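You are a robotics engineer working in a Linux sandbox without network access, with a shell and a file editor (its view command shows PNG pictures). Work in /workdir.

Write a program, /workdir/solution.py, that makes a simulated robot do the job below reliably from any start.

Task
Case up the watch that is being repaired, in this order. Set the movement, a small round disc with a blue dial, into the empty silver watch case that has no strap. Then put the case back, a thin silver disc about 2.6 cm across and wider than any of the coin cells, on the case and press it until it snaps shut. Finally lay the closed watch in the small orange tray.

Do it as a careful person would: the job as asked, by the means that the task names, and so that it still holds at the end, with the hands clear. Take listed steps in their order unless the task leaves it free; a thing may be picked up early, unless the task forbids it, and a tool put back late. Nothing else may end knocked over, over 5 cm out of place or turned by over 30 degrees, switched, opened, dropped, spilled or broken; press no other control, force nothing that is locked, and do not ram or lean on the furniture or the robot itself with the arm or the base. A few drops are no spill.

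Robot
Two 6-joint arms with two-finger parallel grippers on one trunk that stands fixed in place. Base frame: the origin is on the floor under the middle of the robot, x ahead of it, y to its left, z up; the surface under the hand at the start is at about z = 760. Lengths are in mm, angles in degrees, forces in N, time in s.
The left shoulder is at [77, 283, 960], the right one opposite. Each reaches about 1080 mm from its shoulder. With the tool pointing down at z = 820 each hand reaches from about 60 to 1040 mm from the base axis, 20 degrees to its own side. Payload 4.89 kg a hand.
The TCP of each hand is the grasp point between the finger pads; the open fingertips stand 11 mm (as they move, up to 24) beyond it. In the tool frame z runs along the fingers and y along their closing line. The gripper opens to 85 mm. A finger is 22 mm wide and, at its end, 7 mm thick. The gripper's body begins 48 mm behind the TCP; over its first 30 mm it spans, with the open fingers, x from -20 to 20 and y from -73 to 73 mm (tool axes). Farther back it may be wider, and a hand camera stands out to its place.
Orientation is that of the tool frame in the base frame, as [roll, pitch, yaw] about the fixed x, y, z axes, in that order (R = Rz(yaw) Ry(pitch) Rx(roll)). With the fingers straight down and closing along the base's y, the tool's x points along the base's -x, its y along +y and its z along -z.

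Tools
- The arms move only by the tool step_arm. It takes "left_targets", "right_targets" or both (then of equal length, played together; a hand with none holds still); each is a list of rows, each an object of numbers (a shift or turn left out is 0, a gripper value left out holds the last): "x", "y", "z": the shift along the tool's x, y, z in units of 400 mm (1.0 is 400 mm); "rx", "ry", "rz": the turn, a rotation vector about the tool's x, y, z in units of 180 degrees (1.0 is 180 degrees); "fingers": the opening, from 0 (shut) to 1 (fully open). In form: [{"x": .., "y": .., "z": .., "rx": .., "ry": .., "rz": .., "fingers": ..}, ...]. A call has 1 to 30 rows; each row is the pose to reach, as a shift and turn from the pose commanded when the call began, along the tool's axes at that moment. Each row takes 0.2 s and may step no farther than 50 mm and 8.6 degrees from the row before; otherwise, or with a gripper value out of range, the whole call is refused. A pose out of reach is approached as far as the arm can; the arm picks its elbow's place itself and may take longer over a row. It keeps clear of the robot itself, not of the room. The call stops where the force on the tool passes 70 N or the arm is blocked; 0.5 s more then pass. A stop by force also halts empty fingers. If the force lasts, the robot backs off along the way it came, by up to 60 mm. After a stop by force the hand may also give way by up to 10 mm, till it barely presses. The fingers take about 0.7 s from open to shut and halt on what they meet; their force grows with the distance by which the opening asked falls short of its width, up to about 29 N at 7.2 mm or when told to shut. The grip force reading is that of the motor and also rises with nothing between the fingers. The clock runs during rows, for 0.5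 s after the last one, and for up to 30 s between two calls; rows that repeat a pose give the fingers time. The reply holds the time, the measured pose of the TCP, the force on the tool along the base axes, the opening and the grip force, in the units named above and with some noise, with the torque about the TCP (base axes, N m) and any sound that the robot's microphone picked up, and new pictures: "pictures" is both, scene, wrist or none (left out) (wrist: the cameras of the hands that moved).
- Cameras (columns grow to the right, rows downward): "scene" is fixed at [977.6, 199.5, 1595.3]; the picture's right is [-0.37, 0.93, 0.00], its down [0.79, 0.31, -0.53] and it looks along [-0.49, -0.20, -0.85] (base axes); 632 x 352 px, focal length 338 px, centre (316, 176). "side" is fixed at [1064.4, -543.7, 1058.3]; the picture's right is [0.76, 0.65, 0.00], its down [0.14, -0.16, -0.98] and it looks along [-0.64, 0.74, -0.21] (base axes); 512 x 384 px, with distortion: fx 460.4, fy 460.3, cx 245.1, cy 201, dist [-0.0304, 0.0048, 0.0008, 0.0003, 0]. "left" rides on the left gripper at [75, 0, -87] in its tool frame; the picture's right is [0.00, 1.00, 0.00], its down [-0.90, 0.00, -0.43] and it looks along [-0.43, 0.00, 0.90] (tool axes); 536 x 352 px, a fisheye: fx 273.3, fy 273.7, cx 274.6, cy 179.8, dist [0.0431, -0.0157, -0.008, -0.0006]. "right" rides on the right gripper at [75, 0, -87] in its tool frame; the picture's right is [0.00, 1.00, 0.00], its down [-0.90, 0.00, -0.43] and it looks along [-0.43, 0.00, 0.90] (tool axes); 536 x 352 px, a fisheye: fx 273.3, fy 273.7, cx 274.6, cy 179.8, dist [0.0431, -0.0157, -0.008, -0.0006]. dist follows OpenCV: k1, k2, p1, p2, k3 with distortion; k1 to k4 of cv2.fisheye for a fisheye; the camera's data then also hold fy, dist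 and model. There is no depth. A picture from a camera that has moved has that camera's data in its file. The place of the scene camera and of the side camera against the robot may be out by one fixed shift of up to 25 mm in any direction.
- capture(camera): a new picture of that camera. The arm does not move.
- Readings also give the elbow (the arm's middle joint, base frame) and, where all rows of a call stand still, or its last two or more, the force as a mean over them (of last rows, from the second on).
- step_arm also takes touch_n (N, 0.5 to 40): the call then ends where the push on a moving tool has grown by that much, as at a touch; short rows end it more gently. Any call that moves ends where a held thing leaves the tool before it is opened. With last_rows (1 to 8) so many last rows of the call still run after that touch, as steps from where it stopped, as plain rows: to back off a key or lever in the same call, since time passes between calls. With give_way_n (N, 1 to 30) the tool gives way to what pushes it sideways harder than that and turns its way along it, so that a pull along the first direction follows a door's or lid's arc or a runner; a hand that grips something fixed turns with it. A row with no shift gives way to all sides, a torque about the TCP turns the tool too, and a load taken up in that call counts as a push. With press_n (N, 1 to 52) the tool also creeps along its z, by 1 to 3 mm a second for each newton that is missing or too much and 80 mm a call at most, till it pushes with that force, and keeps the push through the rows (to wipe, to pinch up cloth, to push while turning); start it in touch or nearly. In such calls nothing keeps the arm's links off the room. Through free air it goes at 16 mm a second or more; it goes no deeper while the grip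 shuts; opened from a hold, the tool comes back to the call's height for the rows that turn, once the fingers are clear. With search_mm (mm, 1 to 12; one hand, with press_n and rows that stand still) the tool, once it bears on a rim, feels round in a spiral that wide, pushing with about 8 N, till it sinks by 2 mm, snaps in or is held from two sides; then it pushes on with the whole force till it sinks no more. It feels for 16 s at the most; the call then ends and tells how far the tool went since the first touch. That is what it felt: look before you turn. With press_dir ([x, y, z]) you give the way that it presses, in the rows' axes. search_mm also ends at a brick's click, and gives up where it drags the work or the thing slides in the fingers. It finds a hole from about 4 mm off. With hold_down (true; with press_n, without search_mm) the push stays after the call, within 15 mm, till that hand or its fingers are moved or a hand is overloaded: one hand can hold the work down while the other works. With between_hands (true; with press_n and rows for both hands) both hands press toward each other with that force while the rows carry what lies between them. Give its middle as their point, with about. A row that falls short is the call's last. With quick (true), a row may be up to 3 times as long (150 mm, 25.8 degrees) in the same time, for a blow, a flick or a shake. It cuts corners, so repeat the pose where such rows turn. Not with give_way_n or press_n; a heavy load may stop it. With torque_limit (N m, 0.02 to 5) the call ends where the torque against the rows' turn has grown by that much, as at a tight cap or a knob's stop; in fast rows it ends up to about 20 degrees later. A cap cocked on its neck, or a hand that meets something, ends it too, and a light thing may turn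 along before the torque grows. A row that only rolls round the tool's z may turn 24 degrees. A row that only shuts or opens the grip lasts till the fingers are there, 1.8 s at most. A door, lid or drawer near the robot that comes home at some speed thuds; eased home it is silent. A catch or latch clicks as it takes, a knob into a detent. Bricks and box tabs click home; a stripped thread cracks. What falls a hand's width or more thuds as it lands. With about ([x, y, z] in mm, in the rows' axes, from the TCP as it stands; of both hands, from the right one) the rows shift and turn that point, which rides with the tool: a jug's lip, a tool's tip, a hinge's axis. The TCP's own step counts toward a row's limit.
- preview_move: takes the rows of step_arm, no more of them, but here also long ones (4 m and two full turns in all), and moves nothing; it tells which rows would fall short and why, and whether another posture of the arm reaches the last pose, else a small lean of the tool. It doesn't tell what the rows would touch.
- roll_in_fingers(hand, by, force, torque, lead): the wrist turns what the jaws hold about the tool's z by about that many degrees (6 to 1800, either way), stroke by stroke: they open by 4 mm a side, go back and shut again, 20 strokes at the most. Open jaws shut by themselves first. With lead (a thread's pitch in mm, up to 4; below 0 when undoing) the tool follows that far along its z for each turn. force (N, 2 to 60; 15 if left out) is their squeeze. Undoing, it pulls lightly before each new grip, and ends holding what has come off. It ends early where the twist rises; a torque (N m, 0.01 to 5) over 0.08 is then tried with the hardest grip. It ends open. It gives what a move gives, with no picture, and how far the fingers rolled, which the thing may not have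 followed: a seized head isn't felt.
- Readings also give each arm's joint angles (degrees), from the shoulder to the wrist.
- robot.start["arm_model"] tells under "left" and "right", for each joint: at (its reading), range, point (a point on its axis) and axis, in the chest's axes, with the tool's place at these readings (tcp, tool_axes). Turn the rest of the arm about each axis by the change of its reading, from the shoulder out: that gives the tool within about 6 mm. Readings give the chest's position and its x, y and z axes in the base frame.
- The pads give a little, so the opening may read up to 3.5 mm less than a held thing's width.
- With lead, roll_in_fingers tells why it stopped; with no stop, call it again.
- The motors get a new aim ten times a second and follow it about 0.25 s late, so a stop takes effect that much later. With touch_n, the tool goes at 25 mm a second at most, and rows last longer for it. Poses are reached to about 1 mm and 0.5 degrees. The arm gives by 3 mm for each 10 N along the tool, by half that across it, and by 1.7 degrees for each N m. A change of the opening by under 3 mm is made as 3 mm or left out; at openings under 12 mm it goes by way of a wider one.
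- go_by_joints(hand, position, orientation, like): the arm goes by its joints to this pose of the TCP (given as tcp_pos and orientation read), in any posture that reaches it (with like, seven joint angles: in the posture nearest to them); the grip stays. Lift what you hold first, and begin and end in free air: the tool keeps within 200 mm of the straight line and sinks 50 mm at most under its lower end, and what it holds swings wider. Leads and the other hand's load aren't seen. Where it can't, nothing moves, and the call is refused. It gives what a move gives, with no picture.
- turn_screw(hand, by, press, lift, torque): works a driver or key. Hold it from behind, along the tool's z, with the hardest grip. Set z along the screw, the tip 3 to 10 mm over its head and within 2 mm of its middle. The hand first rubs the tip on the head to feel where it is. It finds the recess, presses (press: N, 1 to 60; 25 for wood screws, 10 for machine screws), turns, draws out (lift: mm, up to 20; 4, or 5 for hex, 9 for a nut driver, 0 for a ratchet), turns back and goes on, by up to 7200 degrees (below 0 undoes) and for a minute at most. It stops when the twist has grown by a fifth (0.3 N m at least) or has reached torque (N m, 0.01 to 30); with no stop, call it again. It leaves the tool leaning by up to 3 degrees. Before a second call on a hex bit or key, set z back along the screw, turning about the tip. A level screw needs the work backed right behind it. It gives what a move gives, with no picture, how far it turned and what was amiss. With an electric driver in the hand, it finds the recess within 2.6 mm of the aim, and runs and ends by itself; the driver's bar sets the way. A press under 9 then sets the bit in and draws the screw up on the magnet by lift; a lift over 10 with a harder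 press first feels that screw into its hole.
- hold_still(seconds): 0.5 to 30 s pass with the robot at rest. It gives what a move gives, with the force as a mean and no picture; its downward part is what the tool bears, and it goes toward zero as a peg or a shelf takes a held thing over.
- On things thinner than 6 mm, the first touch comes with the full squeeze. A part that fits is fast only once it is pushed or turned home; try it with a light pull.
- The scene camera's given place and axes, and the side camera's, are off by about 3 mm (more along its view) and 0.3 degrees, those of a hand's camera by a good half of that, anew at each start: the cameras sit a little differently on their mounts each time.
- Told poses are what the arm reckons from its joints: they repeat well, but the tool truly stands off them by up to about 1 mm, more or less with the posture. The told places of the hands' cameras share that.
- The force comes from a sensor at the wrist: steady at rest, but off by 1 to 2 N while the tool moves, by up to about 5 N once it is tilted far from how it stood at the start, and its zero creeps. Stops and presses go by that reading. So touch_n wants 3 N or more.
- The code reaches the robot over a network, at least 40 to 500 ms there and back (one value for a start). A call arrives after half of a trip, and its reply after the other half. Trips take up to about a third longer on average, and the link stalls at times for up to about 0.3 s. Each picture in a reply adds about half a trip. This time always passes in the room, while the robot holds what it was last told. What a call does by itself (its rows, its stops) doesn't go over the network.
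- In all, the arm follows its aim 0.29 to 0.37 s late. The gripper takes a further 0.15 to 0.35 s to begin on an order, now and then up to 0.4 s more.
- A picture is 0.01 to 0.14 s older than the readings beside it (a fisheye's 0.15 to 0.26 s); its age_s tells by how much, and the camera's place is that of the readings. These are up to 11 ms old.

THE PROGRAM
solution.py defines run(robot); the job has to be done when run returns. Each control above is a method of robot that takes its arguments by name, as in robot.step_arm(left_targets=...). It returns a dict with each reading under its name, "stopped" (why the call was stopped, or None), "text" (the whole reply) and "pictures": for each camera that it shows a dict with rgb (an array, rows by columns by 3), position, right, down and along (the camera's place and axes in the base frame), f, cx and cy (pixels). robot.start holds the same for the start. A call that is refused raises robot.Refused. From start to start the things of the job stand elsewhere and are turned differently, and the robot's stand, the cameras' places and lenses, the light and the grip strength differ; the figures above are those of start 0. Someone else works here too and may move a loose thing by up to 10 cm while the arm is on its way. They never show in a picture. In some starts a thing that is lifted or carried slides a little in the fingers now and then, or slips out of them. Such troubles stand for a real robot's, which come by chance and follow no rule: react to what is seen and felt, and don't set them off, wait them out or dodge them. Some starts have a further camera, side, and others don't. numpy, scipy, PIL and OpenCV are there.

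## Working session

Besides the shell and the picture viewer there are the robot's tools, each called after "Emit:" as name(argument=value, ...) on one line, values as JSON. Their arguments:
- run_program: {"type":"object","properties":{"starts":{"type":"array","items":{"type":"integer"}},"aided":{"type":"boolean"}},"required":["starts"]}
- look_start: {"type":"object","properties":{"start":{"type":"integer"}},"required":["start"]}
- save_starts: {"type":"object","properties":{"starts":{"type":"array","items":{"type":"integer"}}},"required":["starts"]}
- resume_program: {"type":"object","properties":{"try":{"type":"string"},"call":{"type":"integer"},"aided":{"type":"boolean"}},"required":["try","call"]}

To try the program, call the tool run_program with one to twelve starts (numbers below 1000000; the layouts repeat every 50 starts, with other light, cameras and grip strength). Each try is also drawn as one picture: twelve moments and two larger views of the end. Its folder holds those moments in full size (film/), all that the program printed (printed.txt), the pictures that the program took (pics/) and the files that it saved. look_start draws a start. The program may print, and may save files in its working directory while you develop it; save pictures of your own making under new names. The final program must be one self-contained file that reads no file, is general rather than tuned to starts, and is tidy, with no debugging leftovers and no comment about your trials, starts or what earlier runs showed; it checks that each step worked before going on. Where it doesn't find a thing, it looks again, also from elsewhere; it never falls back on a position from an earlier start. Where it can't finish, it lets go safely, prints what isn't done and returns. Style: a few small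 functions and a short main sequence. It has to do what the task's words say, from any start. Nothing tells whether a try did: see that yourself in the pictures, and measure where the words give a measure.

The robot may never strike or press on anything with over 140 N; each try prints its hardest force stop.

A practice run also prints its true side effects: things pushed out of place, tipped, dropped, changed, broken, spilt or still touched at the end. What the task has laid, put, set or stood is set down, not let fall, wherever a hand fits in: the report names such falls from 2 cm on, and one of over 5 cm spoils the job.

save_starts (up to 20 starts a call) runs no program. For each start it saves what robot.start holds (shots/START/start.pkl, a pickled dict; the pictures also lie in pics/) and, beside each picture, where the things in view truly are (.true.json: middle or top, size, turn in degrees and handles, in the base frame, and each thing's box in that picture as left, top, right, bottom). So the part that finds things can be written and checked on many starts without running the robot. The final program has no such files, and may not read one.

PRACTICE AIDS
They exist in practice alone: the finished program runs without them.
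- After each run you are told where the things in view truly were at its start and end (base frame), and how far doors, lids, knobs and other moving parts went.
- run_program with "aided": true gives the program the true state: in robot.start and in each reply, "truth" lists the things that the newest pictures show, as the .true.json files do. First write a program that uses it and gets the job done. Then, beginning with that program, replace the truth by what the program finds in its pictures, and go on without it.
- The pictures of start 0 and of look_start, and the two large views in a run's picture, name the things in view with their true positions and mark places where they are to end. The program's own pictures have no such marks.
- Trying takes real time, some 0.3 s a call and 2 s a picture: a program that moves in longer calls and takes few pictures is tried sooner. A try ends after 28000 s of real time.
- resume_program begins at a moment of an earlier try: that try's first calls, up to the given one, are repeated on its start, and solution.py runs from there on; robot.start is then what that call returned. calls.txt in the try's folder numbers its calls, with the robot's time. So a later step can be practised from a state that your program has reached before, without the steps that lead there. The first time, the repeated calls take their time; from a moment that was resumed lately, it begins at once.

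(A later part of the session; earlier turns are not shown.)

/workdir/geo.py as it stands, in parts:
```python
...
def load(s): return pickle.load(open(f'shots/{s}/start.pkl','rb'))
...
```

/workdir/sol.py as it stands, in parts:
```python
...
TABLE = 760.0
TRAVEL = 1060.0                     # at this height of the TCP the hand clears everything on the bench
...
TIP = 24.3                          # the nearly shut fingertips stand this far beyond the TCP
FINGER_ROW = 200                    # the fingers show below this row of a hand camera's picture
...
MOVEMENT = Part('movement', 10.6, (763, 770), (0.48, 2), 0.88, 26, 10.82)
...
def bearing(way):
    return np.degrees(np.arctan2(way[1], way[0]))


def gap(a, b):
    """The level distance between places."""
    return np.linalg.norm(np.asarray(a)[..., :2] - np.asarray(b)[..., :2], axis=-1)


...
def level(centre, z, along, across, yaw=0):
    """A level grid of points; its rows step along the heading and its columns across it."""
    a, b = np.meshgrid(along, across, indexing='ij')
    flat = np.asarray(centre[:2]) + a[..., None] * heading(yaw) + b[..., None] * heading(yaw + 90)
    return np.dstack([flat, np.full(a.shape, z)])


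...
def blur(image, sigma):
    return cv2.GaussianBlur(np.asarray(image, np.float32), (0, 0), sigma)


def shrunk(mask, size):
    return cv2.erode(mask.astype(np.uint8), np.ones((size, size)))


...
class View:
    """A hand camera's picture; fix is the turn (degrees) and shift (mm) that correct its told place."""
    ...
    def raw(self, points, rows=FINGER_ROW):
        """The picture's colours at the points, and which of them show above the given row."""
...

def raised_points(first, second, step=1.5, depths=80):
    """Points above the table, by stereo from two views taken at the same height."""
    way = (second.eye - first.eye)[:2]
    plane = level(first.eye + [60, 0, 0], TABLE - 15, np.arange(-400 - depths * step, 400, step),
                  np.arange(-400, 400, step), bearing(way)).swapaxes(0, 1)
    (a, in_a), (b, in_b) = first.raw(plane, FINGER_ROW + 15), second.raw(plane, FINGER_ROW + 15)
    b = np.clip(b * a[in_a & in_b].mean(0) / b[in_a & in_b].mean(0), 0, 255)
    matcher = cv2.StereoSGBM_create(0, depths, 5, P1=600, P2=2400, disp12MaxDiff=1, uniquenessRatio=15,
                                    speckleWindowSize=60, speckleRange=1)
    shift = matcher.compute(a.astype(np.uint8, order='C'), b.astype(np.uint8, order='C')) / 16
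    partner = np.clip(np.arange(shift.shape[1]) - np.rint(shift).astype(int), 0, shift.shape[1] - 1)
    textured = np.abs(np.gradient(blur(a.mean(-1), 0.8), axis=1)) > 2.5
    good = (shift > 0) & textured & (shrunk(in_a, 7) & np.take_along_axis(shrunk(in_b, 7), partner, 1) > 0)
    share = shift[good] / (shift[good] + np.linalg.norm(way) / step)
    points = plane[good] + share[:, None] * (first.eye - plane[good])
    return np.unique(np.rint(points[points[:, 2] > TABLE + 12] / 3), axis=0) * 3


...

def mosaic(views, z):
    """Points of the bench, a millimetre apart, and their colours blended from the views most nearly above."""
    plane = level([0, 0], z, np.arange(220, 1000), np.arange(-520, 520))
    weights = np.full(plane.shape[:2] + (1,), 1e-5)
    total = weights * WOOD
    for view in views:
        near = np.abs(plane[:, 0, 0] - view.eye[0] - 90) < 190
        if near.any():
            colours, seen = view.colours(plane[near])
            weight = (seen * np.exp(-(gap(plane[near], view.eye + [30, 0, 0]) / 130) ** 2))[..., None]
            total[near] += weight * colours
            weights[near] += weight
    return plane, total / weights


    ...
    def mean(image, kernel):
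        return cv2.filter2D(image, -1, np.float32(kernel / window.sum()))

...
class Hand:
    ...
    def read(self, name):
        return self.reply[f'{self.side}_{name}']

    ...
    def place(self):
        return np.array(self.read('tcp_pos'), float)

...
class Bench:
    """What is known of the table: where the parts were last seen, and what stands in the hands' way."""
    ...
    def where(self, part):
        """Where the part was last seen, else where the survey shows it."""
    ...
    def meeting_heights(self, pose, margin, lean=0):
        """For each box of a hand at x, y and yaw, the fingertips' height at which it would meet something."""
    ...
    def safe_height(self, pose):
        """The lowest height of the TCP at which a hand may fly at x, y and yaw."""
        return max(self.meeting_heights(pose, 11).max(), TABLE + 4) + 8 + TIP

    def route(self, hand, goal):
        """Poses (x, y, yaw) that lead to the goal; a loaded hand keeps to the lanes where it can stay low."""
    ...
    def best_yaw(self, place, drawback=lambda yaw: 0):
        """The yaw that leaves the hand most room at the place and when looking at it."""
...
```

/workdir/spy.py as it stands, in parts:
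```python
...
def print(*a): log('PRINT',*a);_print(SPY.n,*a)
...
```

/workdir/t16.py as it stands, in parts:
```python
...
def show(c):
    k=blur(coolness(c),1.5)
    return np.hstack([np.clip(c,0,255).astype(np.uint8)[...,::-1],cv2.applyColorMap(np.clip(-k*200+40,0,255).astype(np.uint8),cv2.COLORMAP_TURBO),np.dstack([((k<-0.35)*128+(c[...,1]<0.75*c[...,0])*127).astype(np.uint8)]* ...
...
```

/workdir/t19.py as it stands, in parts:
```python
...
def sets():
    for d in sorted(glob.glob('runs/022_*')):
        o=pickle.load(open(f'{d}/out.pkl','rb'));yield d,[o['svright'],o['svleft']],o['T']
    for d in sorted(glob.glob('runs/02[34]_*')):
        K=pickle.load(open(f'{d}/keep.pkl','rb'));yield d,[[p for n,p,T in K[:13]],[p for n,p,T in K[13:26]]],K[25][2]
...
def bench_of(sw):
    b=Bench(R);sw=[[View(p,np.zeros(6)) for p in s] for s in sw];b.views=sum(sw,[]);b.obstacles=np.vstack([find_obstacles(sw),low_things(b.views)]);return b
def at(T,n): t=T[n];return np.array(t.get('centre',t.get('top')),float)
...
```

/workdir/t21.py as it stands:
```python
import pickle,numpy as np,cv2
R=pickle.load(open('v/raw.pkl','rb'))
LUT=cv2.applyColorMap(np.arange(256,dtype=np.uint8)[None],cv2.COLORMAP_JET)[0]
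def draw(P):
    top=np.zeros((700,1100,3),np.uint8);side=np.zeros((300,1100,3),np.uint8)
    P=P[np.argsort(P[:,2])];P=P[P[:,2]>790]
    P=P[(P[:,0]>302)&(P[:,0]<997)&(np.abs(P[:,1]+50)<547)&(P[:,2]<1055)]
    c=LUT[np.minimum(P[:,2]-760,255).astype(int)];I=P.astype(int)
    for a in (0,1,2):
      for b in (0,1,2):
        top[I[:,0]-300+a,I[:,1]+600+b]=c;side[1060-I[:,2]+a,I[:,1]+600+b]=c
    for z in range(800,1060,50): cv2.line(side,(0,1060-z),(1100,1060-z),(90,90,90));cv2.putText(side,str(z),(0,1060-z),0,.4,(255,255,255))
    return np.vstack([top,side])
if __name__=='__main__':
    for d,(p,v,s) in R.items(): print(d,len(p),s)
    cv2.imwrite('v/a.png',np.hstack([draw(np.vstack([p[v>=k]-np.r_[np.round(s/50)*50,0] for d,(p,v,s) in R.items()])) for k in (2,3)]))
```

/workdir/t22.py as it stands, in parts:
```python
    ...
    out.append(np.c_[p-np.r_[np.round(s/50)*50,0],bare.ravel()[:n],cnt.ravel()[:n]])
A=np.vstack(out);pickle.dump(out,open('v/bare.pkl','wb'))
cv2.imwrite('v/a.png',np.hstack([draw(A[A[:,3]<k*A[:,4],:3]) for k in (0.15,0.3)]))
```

View /workdir/v/a.png

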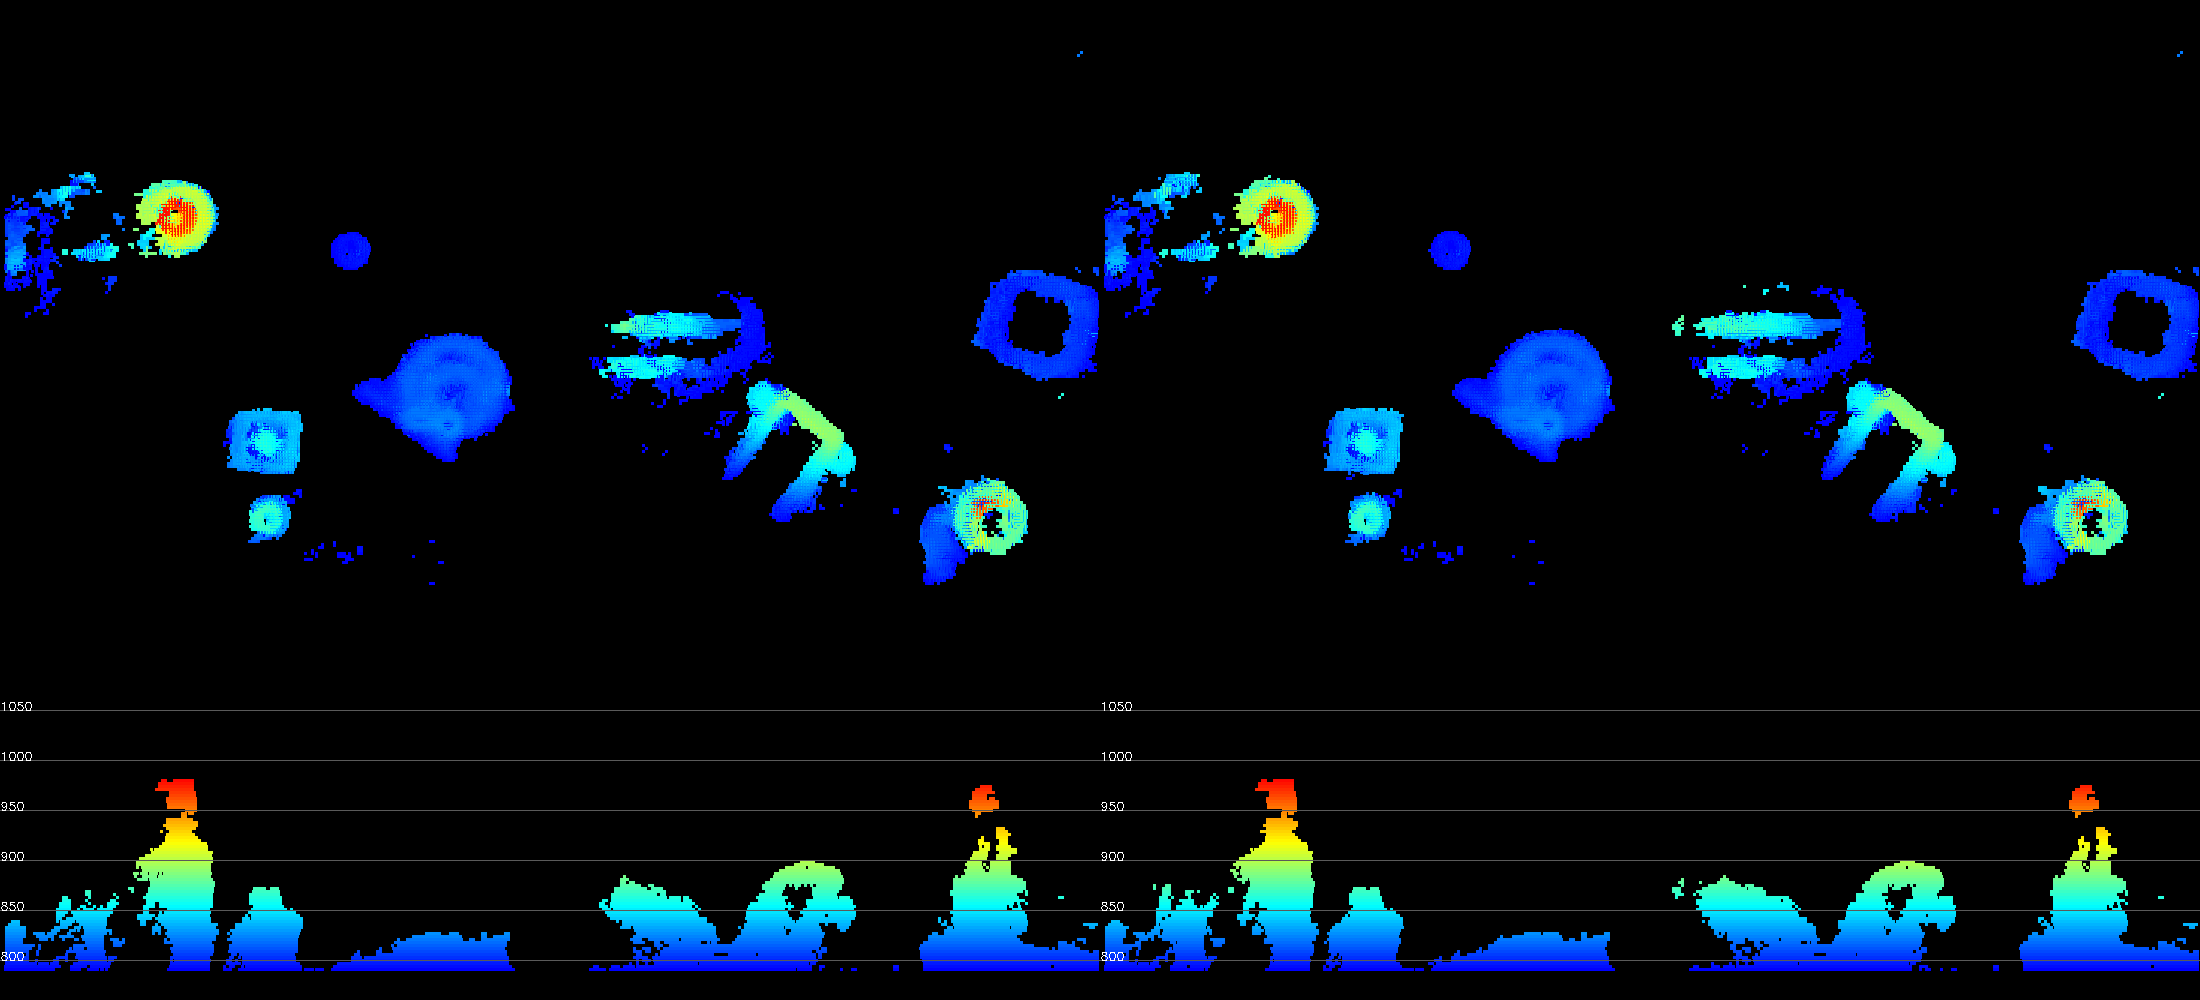

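```bash
cd /workdir; cat > t23.py <<'E'
from t19 import *
from t21 import draw,R
def stereo(first, second, step=1.5, depths=80):
    """Points on the surfaces that two views from the same height show."""
    way = (second.eye - first.eye)[:2]
    plane = level(first.eye + [60, 0, 0], TABLE - 15, np.arange(-400 - depths * step, 400, step),
                  np.arange(-400, 400, step), bearing(way)).swapaxes(0, 1)
    (a, in_a), (b, in_b) = first.raw(plane, FINGER_ROW + 15), second.raw(plane, FINGER_ROW + 15)
    b = np.clip(b * a[in_a & in_b].mean(0) / b[in_a & in_b].mean(0), 0, 255)
    matcher = cv2.StereoSGBM_create(0, depths, 5, P1=600, P2=2400, disp12MaxDiff=1, uniquenessRatio=15,
                                    speckleWindowSize=60, speckleRange=1)
    shift = matcher.compute(a.astype(np.uint8, order='C'), b.astype(np.uint8, order='C')) / 16
    partner = np.clip(np.arange(shift.shape[1]) - np.rint(shift).astype(int), 0, shift.shape[1] - 1)
    textured = np.abs(np.gradient(blur(a.mean(-1), 0.8), axis=1)) > 2.5
    good = (shift > 0) & (shrunk(in_a, 7) & np.take_along_axis(shrunk(in_b, 7), partner, 1) > 0)
    share = np.maximum(shift,0) / (np.maximum(shift,0) + np.linalg.norm(way) / step)
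    P=plane + share[...,None] * (first.eye - plane)
    H=np.where(good,P[...,2],np.inf)
    H=ndimage.maximum_filter(np.where(good,P[...,2],0),5);H[~good]=np.inf
    def through(p):
        q=first.eye+(p-first.eye)*((TABLE-15-first.eye[2])/(p[:,2:]-first.eye[2]))-plane[0,0]
        i=np.rint(q@(plane[1,0]-plane[0,0])/step**2).astype(int);j=np.rint(q@(plane[0,1]-plane[0,0])/step**2).astype(int)
        ok=(i>=0)&(j>=0)&(i<H.shape[0])&(j<H.shape[1])
        return ok&(H[i*ok,j*ok]<p[:,2]-20)
    return through
out=[]
for d,sw,T in sets():
    sw=[[View(p,np.zeros(6)) for p in s] for s in sw];p,v,s=R[d];p,i=np.unique(p[v>=2],axis=0,return_index=True);v=v[v>=2][i]
    ag=sum(stereo(*pair)(p) for views in sw for pair in zip(views, views[1:]))
    out.append(np.c_[p-np.r_[np.round(s/50)*50,0],v,ag])
A=np.vstack(out);pickle.dump(out,open('v/bare.pkl','wb'))
cv2.imwrite('v/a.png',np.hstack([draw(A[m,:3]) for m in (A[:,3]>A[:,4],A[:,4]<2)]))
E
time timeout 500 python3 t23.py
```

```text
real	1m0.045s
user	1m1.070s
sys	0m2.455s
```

View /workdir/v/a.png

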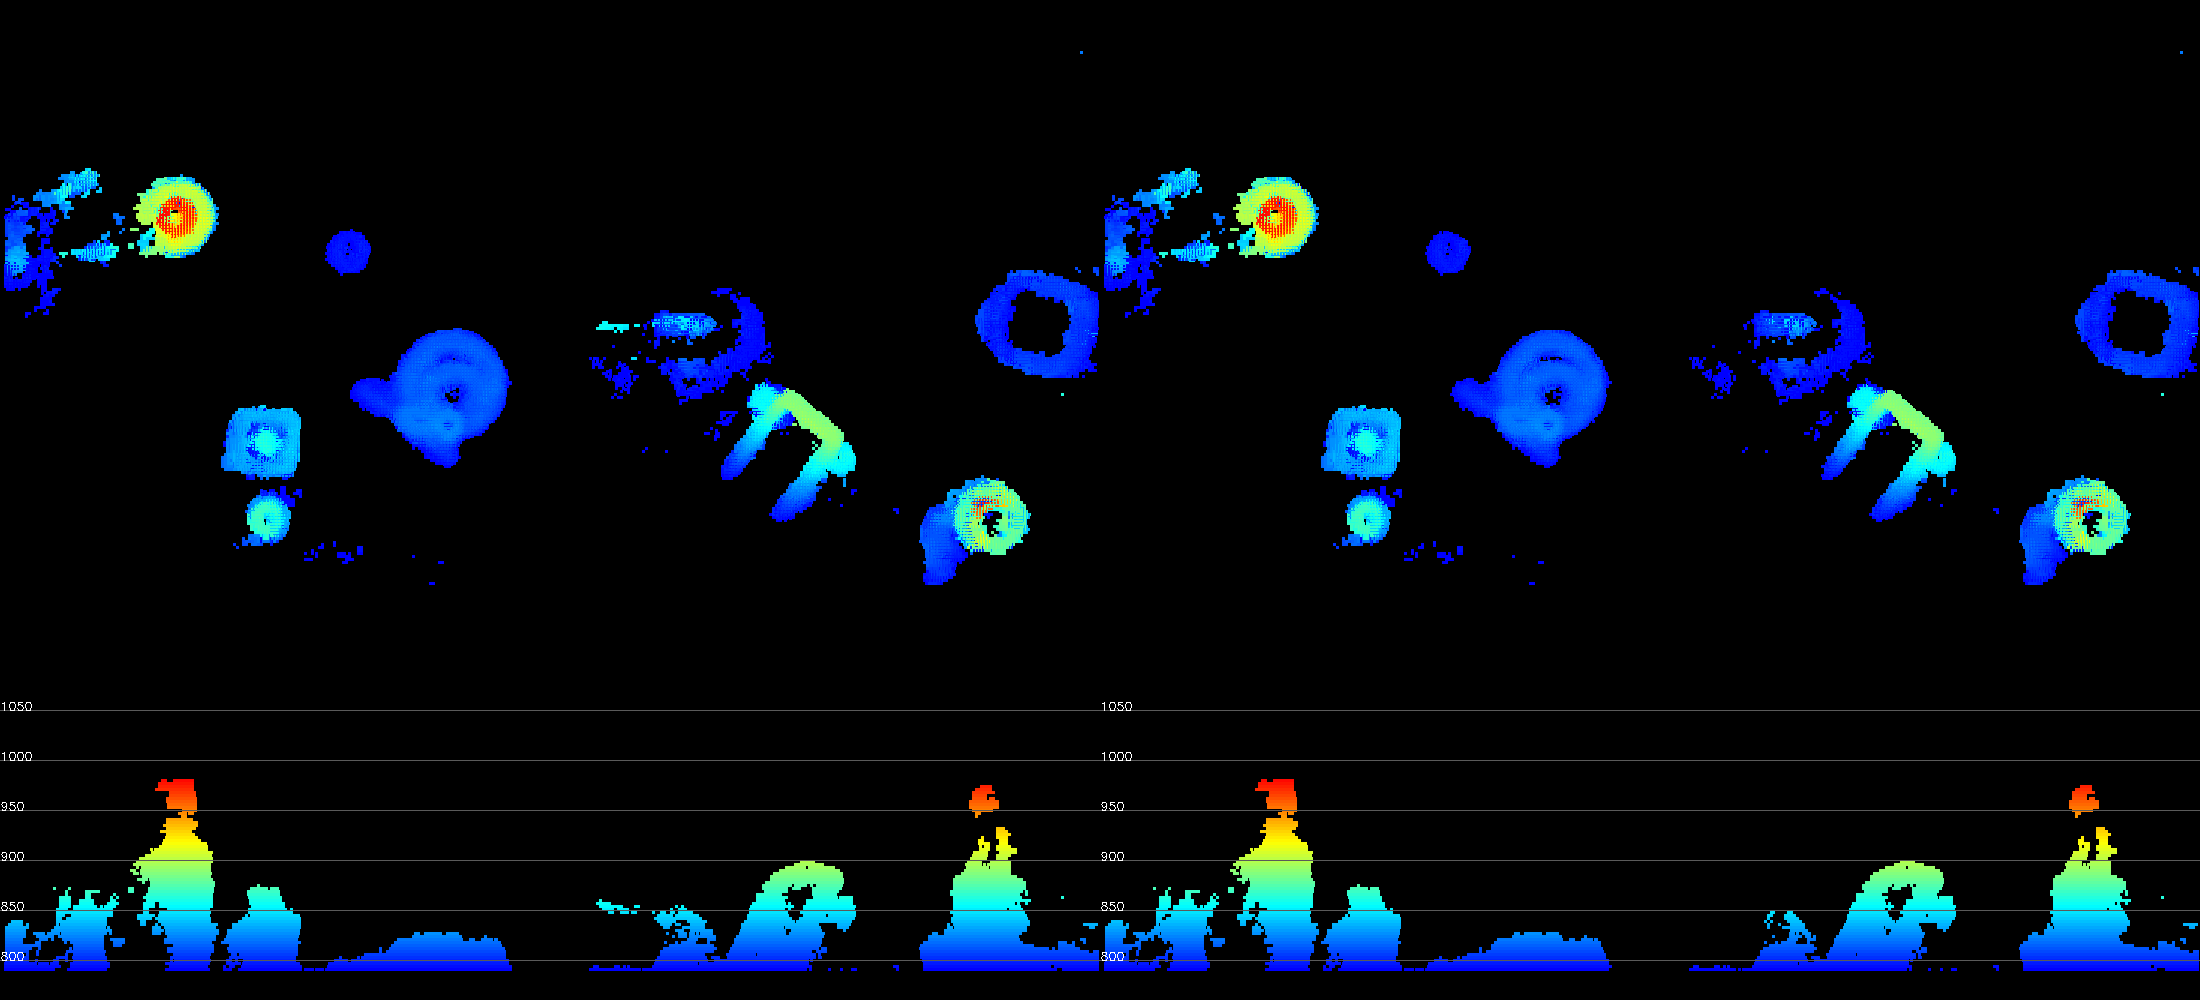

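```bash
cd /workdir; cp sol.py sol_v2.py; python3 - <<'E'
s=open('sol.py').read()
a=s.index('def raised_points(');b=s.index('def mosaic(')
s=s[:a]+'''class Relief:
    """The surfaces that two views from the same height show, by stereo."""

    def __init__(self, first, second, step=1.5, depths=80):
        way = (second.eye - first.eye)[:2]
        plane = level(first.eye + [60, 0, 0], TABLE - 15, np.arange(-400 - depths * step, 400, step),
                      np.arange(-400, 400, step), bearing(way)).swapaxes(0, 1)
        (a, in_a), (b, in_b) = first.raw(plane, FINGER_ROW + 15), second.raw(plane, FINGER_ROW + 15)
        b = np.clip(b * a[in_a & in_b].mean(0) / b[in_a & in_b].mean(0), 0, 255)
        matcher = cv2.StereoSGBM_create(0, depths, 5, P1=600, P2=2400, disp12MaxDiff=1, uniquenessRatio=15,
                                        speckleWindowSize=60, speckleRange=1)
        shift = np.maximum(matcher.compute(a.astype(np.uint8, order='C'), b.astype(np.uint8, order='C')) / 16, 0)
        partner = np.maximum(np.arange(shift.shape[1]) - np.rint(shift).astype(int), 0)
        good = (shift > 0) & (shrunk(in_a, 7) & np.take_along_axis(shrunk(in_b, 7), partner, 1) > 0)
        textured = np.abs(np.gradient(blur(a.mean(-1), 0.8), axis=1)) > 2.5
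        points = plane + (shift / (shift + np.linalg.norm(way) / step))[..., None] * (first.eye - plane)
        self.raised = np.unique(np.rint(points[good & textured & (points[..., 2] > TABLE + 12)] / 3), axis=0) * 3
        self.heights = np.where(good, ndimage.maximum_filter(points[..., 2] * good, 5), np.inf)
        self.eye, self.corner = first.eye, plane[0, 0].copy()
        self.to_cells = (plane[[1, 0], [0, 1]] - self.corner) / step ** 2

    def confirms(self, points):
        return np.isfinite(spatial.KDTree(self.raised).query(points, distance_upper_bound=5)[0])

    def sees_through(self, points):
        behind = self.eye + (points - self.eye) * (self.corner[2] - self.eye[2]) / (points[:, 2:] - self.eye[2])
        cells = self.to_cells @ (behind - self.corner).T
        return ndimage.map_coordinates(self.heights, cells, order=0, cval=np.inf) < points[:, 2] - 20


def find_obstacles(sweeps):
    """The highest point of each column on which the pairs of views agree. Tall things may reach out of view."""
    reliefs = [Relief(*pair) for views in sweeps for pair in zip(views, views[1:])]
    points = np.vstack([relief.raised for relief in reliefs])
    points = points[sum(relief.confirms(points) for relief in reliefs) >= 2]
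    points = points[sum(relief.sees_through(points) for relief in reliefs) < 2]
    points = points[np.argsort(-points[:, 2])]
    points[points[:, 2] > TABLE + 145, 2] = TRAVEL - 60
    return points[np.unique(np.rint(points[:, :2] / 6), axis=0, return_index=True)[1]]


'''+s[b:]
open('sol.py','w').write(s)
E
cat > t24.py <<'E'
from t19 import *
B={}
for d,sw,T in sets():
    t0=time.time();b=bench_of(sw);B[d]=(b.obstacles,T);print(d,len(b.obstacles),round(time.time()-t0,1),flush=True)
pickle.dump(B,open('v/obst.pkl','wb'))
E
cat > t25.py <<'E'
from t19 import *
B=pickle.load(open('v/obst.pkl','rb'))
for d,(O,T) in B.items():
    b=Bench(R);b.obstacles=O;out=d[5:]
    h=b.hands[1];m,c,t=at(T,'watch movement'),at(T,'watch case'),at(T,'orange parts tray')
    for A,Bb in((m,c),(c,t)):
        h.reply={'left_tcp_pos':[*A[:2],800],'left_orientation':[180,0,180]};h.load=MOVEMENT
        ya,yb=b.best_yaw(A),b.best_yaw(Bb);h.reply['left_orientation'][2]=180+ya
        P=b.route(h,np.r_[Bb[:2],yb])
        H=np.array([b.safe_height(p) for p in P])-TIP-TABLE
        out+=f' | yaw {ya} {yb} ends {H[0]:.0f} {H[-1]:.0f} max {H.max():.0f} mean {H.mean():.0f} len {gap(P[1:],P[:-1]).sum():.0f}'
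    print(out,flush=True)
E
time python3 t24.py | tail -3; time python3 t25.py
```

```text
runs/024_start35 10412 4.6
runs/024_start4 10607 4.6
runs/024_start54 10029 4.5
022_start10 | yaw 0 0 ends 18 18 max 37 mean 21 len 619 | yaw 0 60 ends 18 79 max 79 mean 17 len 445
022_start15 | yaw 15 0 ends 18 28 max 37 mean 24 len 541 | yaw 0 0 ends 28 34 max 34 mean 17 len 424
022_start18 | yaw 0 0 ends 18 25 max 34 mean 23 len 494 | yaw 0 -10 ends 25 31 max 31 mean 15 len 502
022_start20 | yaw -85 0 ends 109 28 max 109 mean 17 len 437 | yaw 0 -50 ends 28 31 max 34 mean 17 len 471
022_start21 | yaw 0 0 ends 18 28 max 34 mean 22 len 675 | yaw 0 0 ends 28 28 max 31 mean 30 len 93
022_start32 | yaw -15 0 ends 22 25 max 37 mean 23 len 636 | yaw 0 -40 ends 25 37 max 37 mean 15 len 573
022_start36 | yaw 0 0 ends 18 25 max 31 mean 22 len 498 | yaw 0 -25 ends 25 28 max 28 mean 17 len 260
022_start39 | yaw 0 0 ends 19 28 max 37 mean 23 len 694 | yaw 0 -10 ends 28 31 max 31 mean 23 len 158
022_start7 | yaw 0 0 ends 18 25 max 37 mean 24 len 492 | yaw 0 -15 ends 25 34 max 34 mean 30 len 100
022_start9 | yaw 0 0 ends 18 18 max 34 mean 19 len 664 | yaw 0 55 ends 18 31 max 31 mean 24 len 124
023_start3 | yaw 0 0 ends 18 25 max 37 mean 24 len 478 | yaw 0 0 ends 25 34 max 34 mean 30 len 103
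024_start10 | yaw 0 0 ends 18 22 max 34 mean 21 len 642 | yaw 0 60 ends 22 85 max 85 mean 18 len 436
024_start13 | yaw 5 0 ends 18 22 max 34 mean 20 len 596 | yaw 0 0 ends 22 28 max 31 mean 23 len 145
024_start17 | yaw 25 0 ends 18 22 max 34 mean 21 len 525 | yaw 0 40 ends 22 28 max 28 mean 19 len 283
024_start20 | yaw -85 0 ends 109 18 max 109 mean 17 len 428 | yaw 0 -60 ends 18 31 max 34 mean 17 len 454
024_start26 | yaw 0 -45 ends 18 28 max 34 mean 20 len 638 | yaw -45 55 ends 28 34 max 34 mean 17 len 597
024_start35 | yaw 0 0 ends 18 25 max 37 mean 21 len 608 | yaw 0 60 ends 25 31 max 34 mean 18 len 329
024_start4 | yaw 0 0 ends 18 28 max 40 mean 28 len 411 | yaw 0 0 ends 28 31 max 31 mean 17 len 387
024_start54 | yaw 0 0 ends 18 25 max 34 mean 22 len 519 | yaw 0 0 ends 25 34 max 34 mean 18 len 382
real	1m28.038s
user	1m31.680s
sys	0m1.629s

real	0m33.652s
user	0m33.125s
sys	0m0.712s
```

```bash
cd /workdir; cat > t26.py <<'E'
from t19 import *
B=pickle.load(open('v/obst.pkl','rb'))
for d,n in(('runs/024_start10','orange parts tray'),('runs/024_start20','watch movement')):
    O,T=B[d];b=Bench(R);b.obstacles=O;t=at(T,n);print(T[n])
    for yaw in range(-90,91,15): print(yaw,*[b.meeting_heights([*t[:2],yaw],m)-TABLE for m in (0,5,11)])
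E
python3 t26.py
```

```text
{'name': 'orange parts tray', 'top': [423.0, -282.0, 763.0], 'size': [60.0, 50.0], 'yaw': -22.0}
-90 [0. 0. 0. 0. 0.] [20.  0.  0.  0.  0.] [20.  0.  0.  0.  0.]
-75 [0. 0. 0. 0. 0.] [20.  0.  0.  0.  1.] [20.  0.  0.  0. 13.]
-60 [0. 0. 0. 0. 0.] [20.  0.  0.  0. 43.] [ 20.   0.   0.   0. 140.]
-45 [0. 0. 0. 0. 0.] [ 20.   0.   0.   0. 140.] [ 20.   0.   0.   0. 140.]
-30 [0. 0. 0. 0. 0.] [20.  0.  0.  0. 43.] [ 20.   0.   0.   0. 140.]
-15 [0. 0. 0. 0. 0.] [20.  0.  0.  0. 43.] [ 20.   0.   0.   0. 140.]
0 [0. 0. 0. 0. 0.] [20.  0.  0.  0. 43.] [ 20.   0.   0.   0. 140.]
15 [0. 0. 0. 0. 0.] [ 20.   0.   0.   0. 140.] [ 20.   0.   0.   0. 140.]
30 [0. 0. 0. 0. 0.] [20.  0.  0.  0.  0.] [20.  0.  0.  0. 13.]
45 [0. 0. 0. 0. 0.] [20.  0.  0.  0.  0.] [20. 86.  0.  0.  0.]
60 [0. 0. 0. 0. 0.] [20.  0.  0.  0.  0.] [20. 77.  0.  0.  0.]
75 [0. 0. 0. 0. 0.] [20.  0.  0.  0.  0.] [20. 80.  0.  0.  0.]
90 [0. 0. 0. 0. 0.] [20.  0.  0.  0.  0.] [20.  0.  0.  0.  0.]
{'name': 'watch movement', 'centre': [645.0, 268.0, 762.0], 'size': [21.0, 21.0, 5.0], 'yaw': 24.0, 'tilt': 0, 'foot_top_z': [760.0, 765.0]}
-90 [0. 0. 0. 0. 0.] [10. 95.  0.  0.  0.] [ 10. 101.   0.   0.   0.]
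-75 [0. 0. 0. 0. 0.] [10.  0.  0.  0. 28.] [ 10. 101.   0.   0.  28.]
-60 [0. 0. 0. 0. 0.] [10.  0.  0.  0. 31.] [10.  0.  0.  0. 31.]
-45 [0. 0. 0. 0. 0.] [10.  0.  0.  0. 31.] [17.  0.  0.  0. 34.]
-30 [0. 0. 0. 0. 0.] [14.  0.  0.  0. 34.] [17.  5.  0.  0. 34.]
-15 [0. 0. 0. 0. 0.] [14.  0.  0.  0. 31.] [17.  5.  0.  0. 34.]
0 [0. 0. 0. 0. 0.] [10.  0.  0.  0. 31.] [17.  5.  0.  0. 34.]
15 [0. 0. 0. 0. 0.] [14.  0.  0.  0. 34.] [17.  5.  0.  0. 34.]
30 [0. 0. 0. 0. 0.] [14.  8.  0.  0. 31.] [17. 98.  0.  0. 34.]
45 [0. 0. 0. 0. 0.] [10. 98.  0.  0.  0.] [ 17. 101.   0.   0.   0.]
60 [0. 0. 0. 0. 0.] [10. 98.  0.  0.  0.] [ 14. 101.   0.   0.   0.]
75 [0. 0. 0. 0. 0.] [10. 98.  0.  0.  0.] [ 10. 101.   0.   0.   0.]
90 [0. 0. 0. 0. 0.] [10. 95.  0.  0.  0.] [ 10. 101.   0.  28.   0.]
```

```bash
cd /workdir; cat > spy.py <<'E'


# ---- development wrapper
import pickle, time
np.set_printoptions(precision=2, suppress=True, linewidth=200)
NAMES={'movement':'watch movement','case back':'case back','watch case':'watch case','orange tray':'orange parts tray'}
class Spy:
    def __init__(s,robot): s.r=robot;s.start=robot.start;s.Refused=robot.Refused;s.T={t['name']:t for t in robot.start.get('truth',[])};s.n=0;s.keep=[]
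    def __getattr__(s,k):
        def f(**kw):
            r=getattr(s.r,k)(**kw);s.n+=1
            for t in r.get('truth',[]): s.T[t['name']]=t
            if k=='capture': s.keep.append((s.n,r['pictures'][kw['camera']],{n:s.T[n] for n in set(NAMES.values()) if n in s.T}))
            else:
                heard=[l for l in r['text'].split('\n') if l.startswith('heard')]
                if heard or (r['stopped'] and 'as was asked' not in r['stopped']): log('!!',str(r['stopped'])[:90],heard,r['left_tcp_pos'],r['right_tcp_pos'])
            return r
        return f
LOG=[]
def log(*a): LOG.append(' '.join(str(x) for x in (SPY.n,)+a))
def tr(n):
    t=SPY.T.get(n)
    return '' if not t else f"[{n[-6:]} {t.get('centre',t.get('top'))} y{t['yaw']} t{t.get('tilt')}]"
def wrap_fn(owner,name,fmt):
    old=owner[name] if isinstance(owner,dict) else getattr(owner,name)
    def new(*a,**k):
        r=old(*a,**k);m=fmt(r,*a,**k)
        if m: log(name,m)
        return r
    owner.__setitem__(name,new) if isinstance(owner,dict) else setattr(owner,name,new)
G=globals()
wrap_fn(G,'fit_circle',lambda r,v,g,z,rad,reach,arcs=None:f"  z{z:.1f} R{rad} -> {r[0]} r{r[1]:.2f} sh{r[2]:.2f}"+(f" in hand {r[0]-g[:2]}" if arcs is not None else ''))
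wrap_fn(G,'recognise',lambda r,v,p,g,reach:f"{p.name} {r} {tr(NAMES[p.name])}")
wrap_fn(G,'inspect_tray',lambda r,h,p,g:f"{r and r[:3]} {tr(NAMES[p.name])}")
wrap_fn(G,'inspect_disc',lambda r,h,p,g:f"{h.side} {p.name} guess {g} axis,yaw {r and r[1:3]} hand {h.place} {h.read('orientation')}")
wrap_fn(G,'candidates',lambda r,v,p,l:f"{p.name} {len(v)} {np.array(r[:3]).round().tolist()}")
wrap_fn(G,'fit_camera',lambda r,p:f"{r}")
wrap_fn(G,'draw_near',lambda r,h,p,g:f"{g} -> {r} {h.place} {h.read('orientation')}")
wrap_fn(G,'put_on_case',lambda r,h,c:f"{h.read('orientation')}")
wrap_fn(G,'gather',lambda r,h,c,p:f"{p.name}")
wrap_fn(G,'lies_right',lambda r,h,c,p:f"{r} "+' '.join(tr(n) for n in('watch case','watch movement','case back')))
wrap_fn(G,'tray_holds_watch',lambda r,t:f"{r}")
wrap_fn(G,'pick',lambda r,h,p,s:f"{p.name} w{h.read('width')} hang {h.hang:.1f}")
wrap_fn(Hand,'touch',lambda r,h,s,a,b:f"{r:.2f} at {h.place} off {h.place[:2]-s[:2]}")
wrap_fn(Hand,'settle',lambda r,h,p:f"{h.place-p}")
wrap_fn(Hand,'follow',lambda r,h,p,*a,**k:h.load and len(p)>5 and f"{len(p)} poses from {np.round(p[0])} to {np.round(p[-1])} top {np.max(np.array(p)[:,2])-TIP-TABLE:.0f}")
wrap_fn(Hand,'step',lambda r,h,p,**o:('press_n' in o or o.get('touch_n')==20) and f"press {o} {h.read('force')} {h.place}")
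_print=print
def print(*a): log('PRINT',*a);_print(SPY.n,*a)
_run=run
def run(robot):
    global SPY
    SPY=Spy(robot);t=time.process_time()
    try: _run(SPY)
    finally:
        log('cpu',round(time.process_time()-t),*[tr(n) for n in set(NAMES.values())])
        open('log.txt','w').write('\n'.join(LOG)+'\n');pickle.dump(SPY.keep,open('keep.pkl','wb'))
E
cat sol.py spy.py > solution.py; python3 -c "import solution"; df -h /workdir | tail -1
```

```text
/dev/vda        252G  3.5G   78G   5% /
```

Emit:
run_program(starts=[1,26], aided=true)

```text
start 1: the program ran to its end; ended at 452 s after 275 calls; force stops 0; side effects: none; picture: runs/033_start1/film.png
truly, at the start (base frame, mm): watch movement middle [817.0, 109.0, 762.0], turned 90.0 degrees; watch case well top [382.0, 306.0, 763.0], turned 27.0 degrees; watch case middle [382.0, 306.0, 763.0], turned 105.0 degrees; orange parts tray top [380.0, -202.0, 763.0], turned -163.0 degrees; tape roll middle [683.0, -98.0, 784.0], turned 90.0 degrees; display stand middle [697.0, -125.0, 794.0], turned 52.0 degrees; black chronograph middle [624.0, -31.0, 766.0], turned 99.0 degrees; mesh strap middle [692.0, -29.0, 764.0], turned 70.0 degrees; black watch long strap middle [697.0, -21.0, 762.0], turned to -0.3 degrees (shut -100.0, open 35.0); black watch short strap middle [567.0, -42.0, 762.0], turned to 0.6 degrees (shut -100.0, open 35.0); fitness band middle [753.0, -20.0, 769.0], turned 82.0 degrees; mesh strap middle middle [704.0, 4.0, 763.0], turned to 0.0 degrees (shut -90.0, open 90.0); strap buckle middle [666.0, 30.0, 764.0], turned 100.0 degrees; red nozzle middle [745.0, -69.0, 764.0], turned 155.0 degrees; bracelet watch middle [670.0, 65.0, 773.0], turned 28.0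 degrees; lid middle [816.0, 439.0, 968.0], turned 70.0 degrees
truly, at the end (base frame, mm): watch movement middle [381.0, -201.0, 769.0], turned 50.0 degrees; watch case well top [381.0, -201.0, 767.0], turned 27.0 degrees; watch case middle [381.0, -201.0, 767.0], turned 105.0 degrees; orange parts tray top [381.0, -202.0, 763.0], turned -162.0 degrees; lid middle [515.0, -375.0, 970.0], turned 90.0 degrees; water bottle middle [515.0, -375.0, 866.0], turned 90.0 degrees; case back middle [381.0, -201.0, 772.0], turned 113.0 degrees; parts tray middle [381.0, -202.0, 769.0], turned -166.0 degrees; eyeglass loupe middle [550.0, -200.0, 776.0], turned 90.0 degrees; movement holder middle [525.0, -135.0, 765.0], turned 90.0 degrees; plastic beaker middle [515.0, -460.0, 815.0], turned 90.0 degrees; cleaner cover middle [593.0, -740.0, 861.0], turned to -0.0 degrees (shut 0.0, open 100.0); tester arm middle [547.0, -535.0, 819.0], turned to -0.0 degrees (shut 0.0, open 36.0); button cell middle [587.0, -419.0, 767.0], turned 130.0 degrees; black watch short strap middle [567.0, -42.0, 762.0], turned to 0.6 degrees (shut -100.0, open 35.0); coin cell middle [616.0, -419.0, 766.0], turned -150.0 degrees
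truly, parts that move: black watch long strap turns from -100 (shut) to 35 (open) degrees: -0.3 at the start, -0.3 to -0.3 on the way, -0.3 at the end; black watch short strap turns from -100 (shut) to 35 (open) degrees: 0.6 at the start, 0.6 to 0.6 on the way, 0.6 at the end; mesh strap middle turns from -90 (shut) to 90 (open) degrees: 0 at the start, 0 to 0 on the way, 0 at the end; worn strap end turns from -70 (shut) to 70 (open) degrees: -0.1 at the start, -0.1 to -0 on the way, -0 at the end; mesh strap end turns from -90 (shut) to 90 (open) degrees: -0 at the start, -0 to -0 on the way, -0 at the end; mint pack lid turns from 0 (shut) to 130 (open) degrees: -0 at the start, -0 to -0 on the way, -0 at the end; clove pack lid turns from 0 (shut) to 130 (open) degrees: 0 at the start, 0 to 0 on the way, 0 at the end; bar box lid turns from 0 (shut) to 170 (open) degrees: -0 at the start, -0 to -0 on the way, -0 at the end
275 The closed watch lies in the tray.

start 26: the program ran to its end; ended at 377 s after 263 calls; force stops 0; side effects: none; picture: runs/033_start26/film.png
truly, at the start (base frame, mm): watch movement middle [806.0, 3.0, 762.0], turned 72.0 degrees; watch case well top [341.0, 214.0, 763.0], turned -33.0 degrees; watch case middle [341.0, 214.0, 763.0], turned 45.0 degrees; orange parts tray top [424.0, -360.0, 763.0], turned -94.0 degrees; lid middle [515.0, -425.0, 970.0], turned 90.0 degrees; press lever middle [738.0, 217.0, 850.0], turned to 0.0 degrees (shut -59.0, open 7.0); mobile phone middle [761.0, 179.0, 826.0], turned 51.0 degrees; press ram middle [705.0, 174.0, 801.0], slid to 0.0 (shut -14.0, open 2.0); case press middle [719.0, 191.0, 808.0], turned 52.0 degrees; lid middle [816.0, 389.0, 968.0], turned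 70.0 degrees; cell box lid middle [656.0, 166.0, 781.0], turned to -0.0 degrees (shut 0.0, open 150.0); worn strap middle [673.0, 328.0, 761.0], turned -9.0 degrees; worn strap end middle [693.0, 325.0, 761.0], turned to -0.0 degrees (shut -70.0, open 70.0); parts bag middle [732.0, 289.0, 765.0], its own corners [[758.0, 275.0, 763.0], [756.0, 308.0, 765.0], [708.0, 304.0, 766.0], [709.0, 272.0, 767.0]], 100% lying open; cell box middle [656.0, 166.0, 770.0], turned 82.0 degrees; spare movement middle [737.0, 289.0, 762.0], turned 91.0 degrees
truly, at the end (base frame, mm): watch movement middle [424.0, -360.0, 769.0], turned 140.0 degrees; watch case well top [424.0, -360.0, 767.0], turned -54.0 degrees; watch case middle [424.0, -360.0, 767.0], turned 24.0 degrees; orange parts tray top [424.0, -360.0, 763.0], turned -94.0 degrees; lid middle [515.0, -425.0, 970.0], turned 90.0 degrees; water bottle middle [515.0, -425.0, 866.0], turned 90.0 degrees; case back middle [424.0, -360.0, 772.0], turned 33.0 degrees; parts tray middle [424.0, -360.0, 769.0], turned -98.0 degrees; eyeglass loupe middle [550.0, -250.0, 776.0], turned 90.0 degrees; plastic beaker middle [515.0, -510.0, 815.0], turned 90.0 degrees; movement holder middle [525.0, -185.0, 765.0], turned 90.0 degrees; coin cell middle [616.0, -469.0, 766.0], turned -150.0 degrees; tester arm middle [547.0, -585.0, 819.0], turned to -0.0 degrees (shut 0.0, open 36.0); coin cell middle [616.0, -500.0, 766.0], turned 170.0 degrees; cell tray middle [630.0, -485.0, 765.0], turned 90.0 degrees; cleaner cover middle [594.0, -790.0, 861.0], turned to -0.0 degrees (shut 0.0, open 100.0)
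truly, parts that move: press lever turns from -59 (shut) to 7 (open) degrees: 0 at the start, 0 to 0 on the way, 0 at the end; press ram slides from -14 (shut) to 2 (open) mm: 0 at the start, 0 to 0 on the way, 0 at the end; cell box lid turns from 0 (shut) to 150 (open) degrees: -0 at the start, -0 to -0 on the way, -0 at the end; worn strap end turns from -70 (shut) to 70 (open) degrees: -0 at the start, -0 to -0 on the way, -0 at the end; clove pack lid turns from 0 (shut) to 130 (open) degrees: 0 at the start, 0 to 0 on the way, 0 at the end; mint pack lid turns from 0 (shut) to 130 (open) degrees: -0 at the start, -0 to -0 on the way, -0 at the end; buckle strap end turns from -100 (shut) to 100 (open) degrees: -0.3 at the start, -0.3 to -0.3 on the way, -0.3 at the end; blue strap end turns from -100 (shut) to 100 (open) degrees: -0 at the start, -0 to -0 on the way, -0 at the end
153 Trouble: the movement slipped out of the fingers.
263 The closed watch lies in the tray.
```

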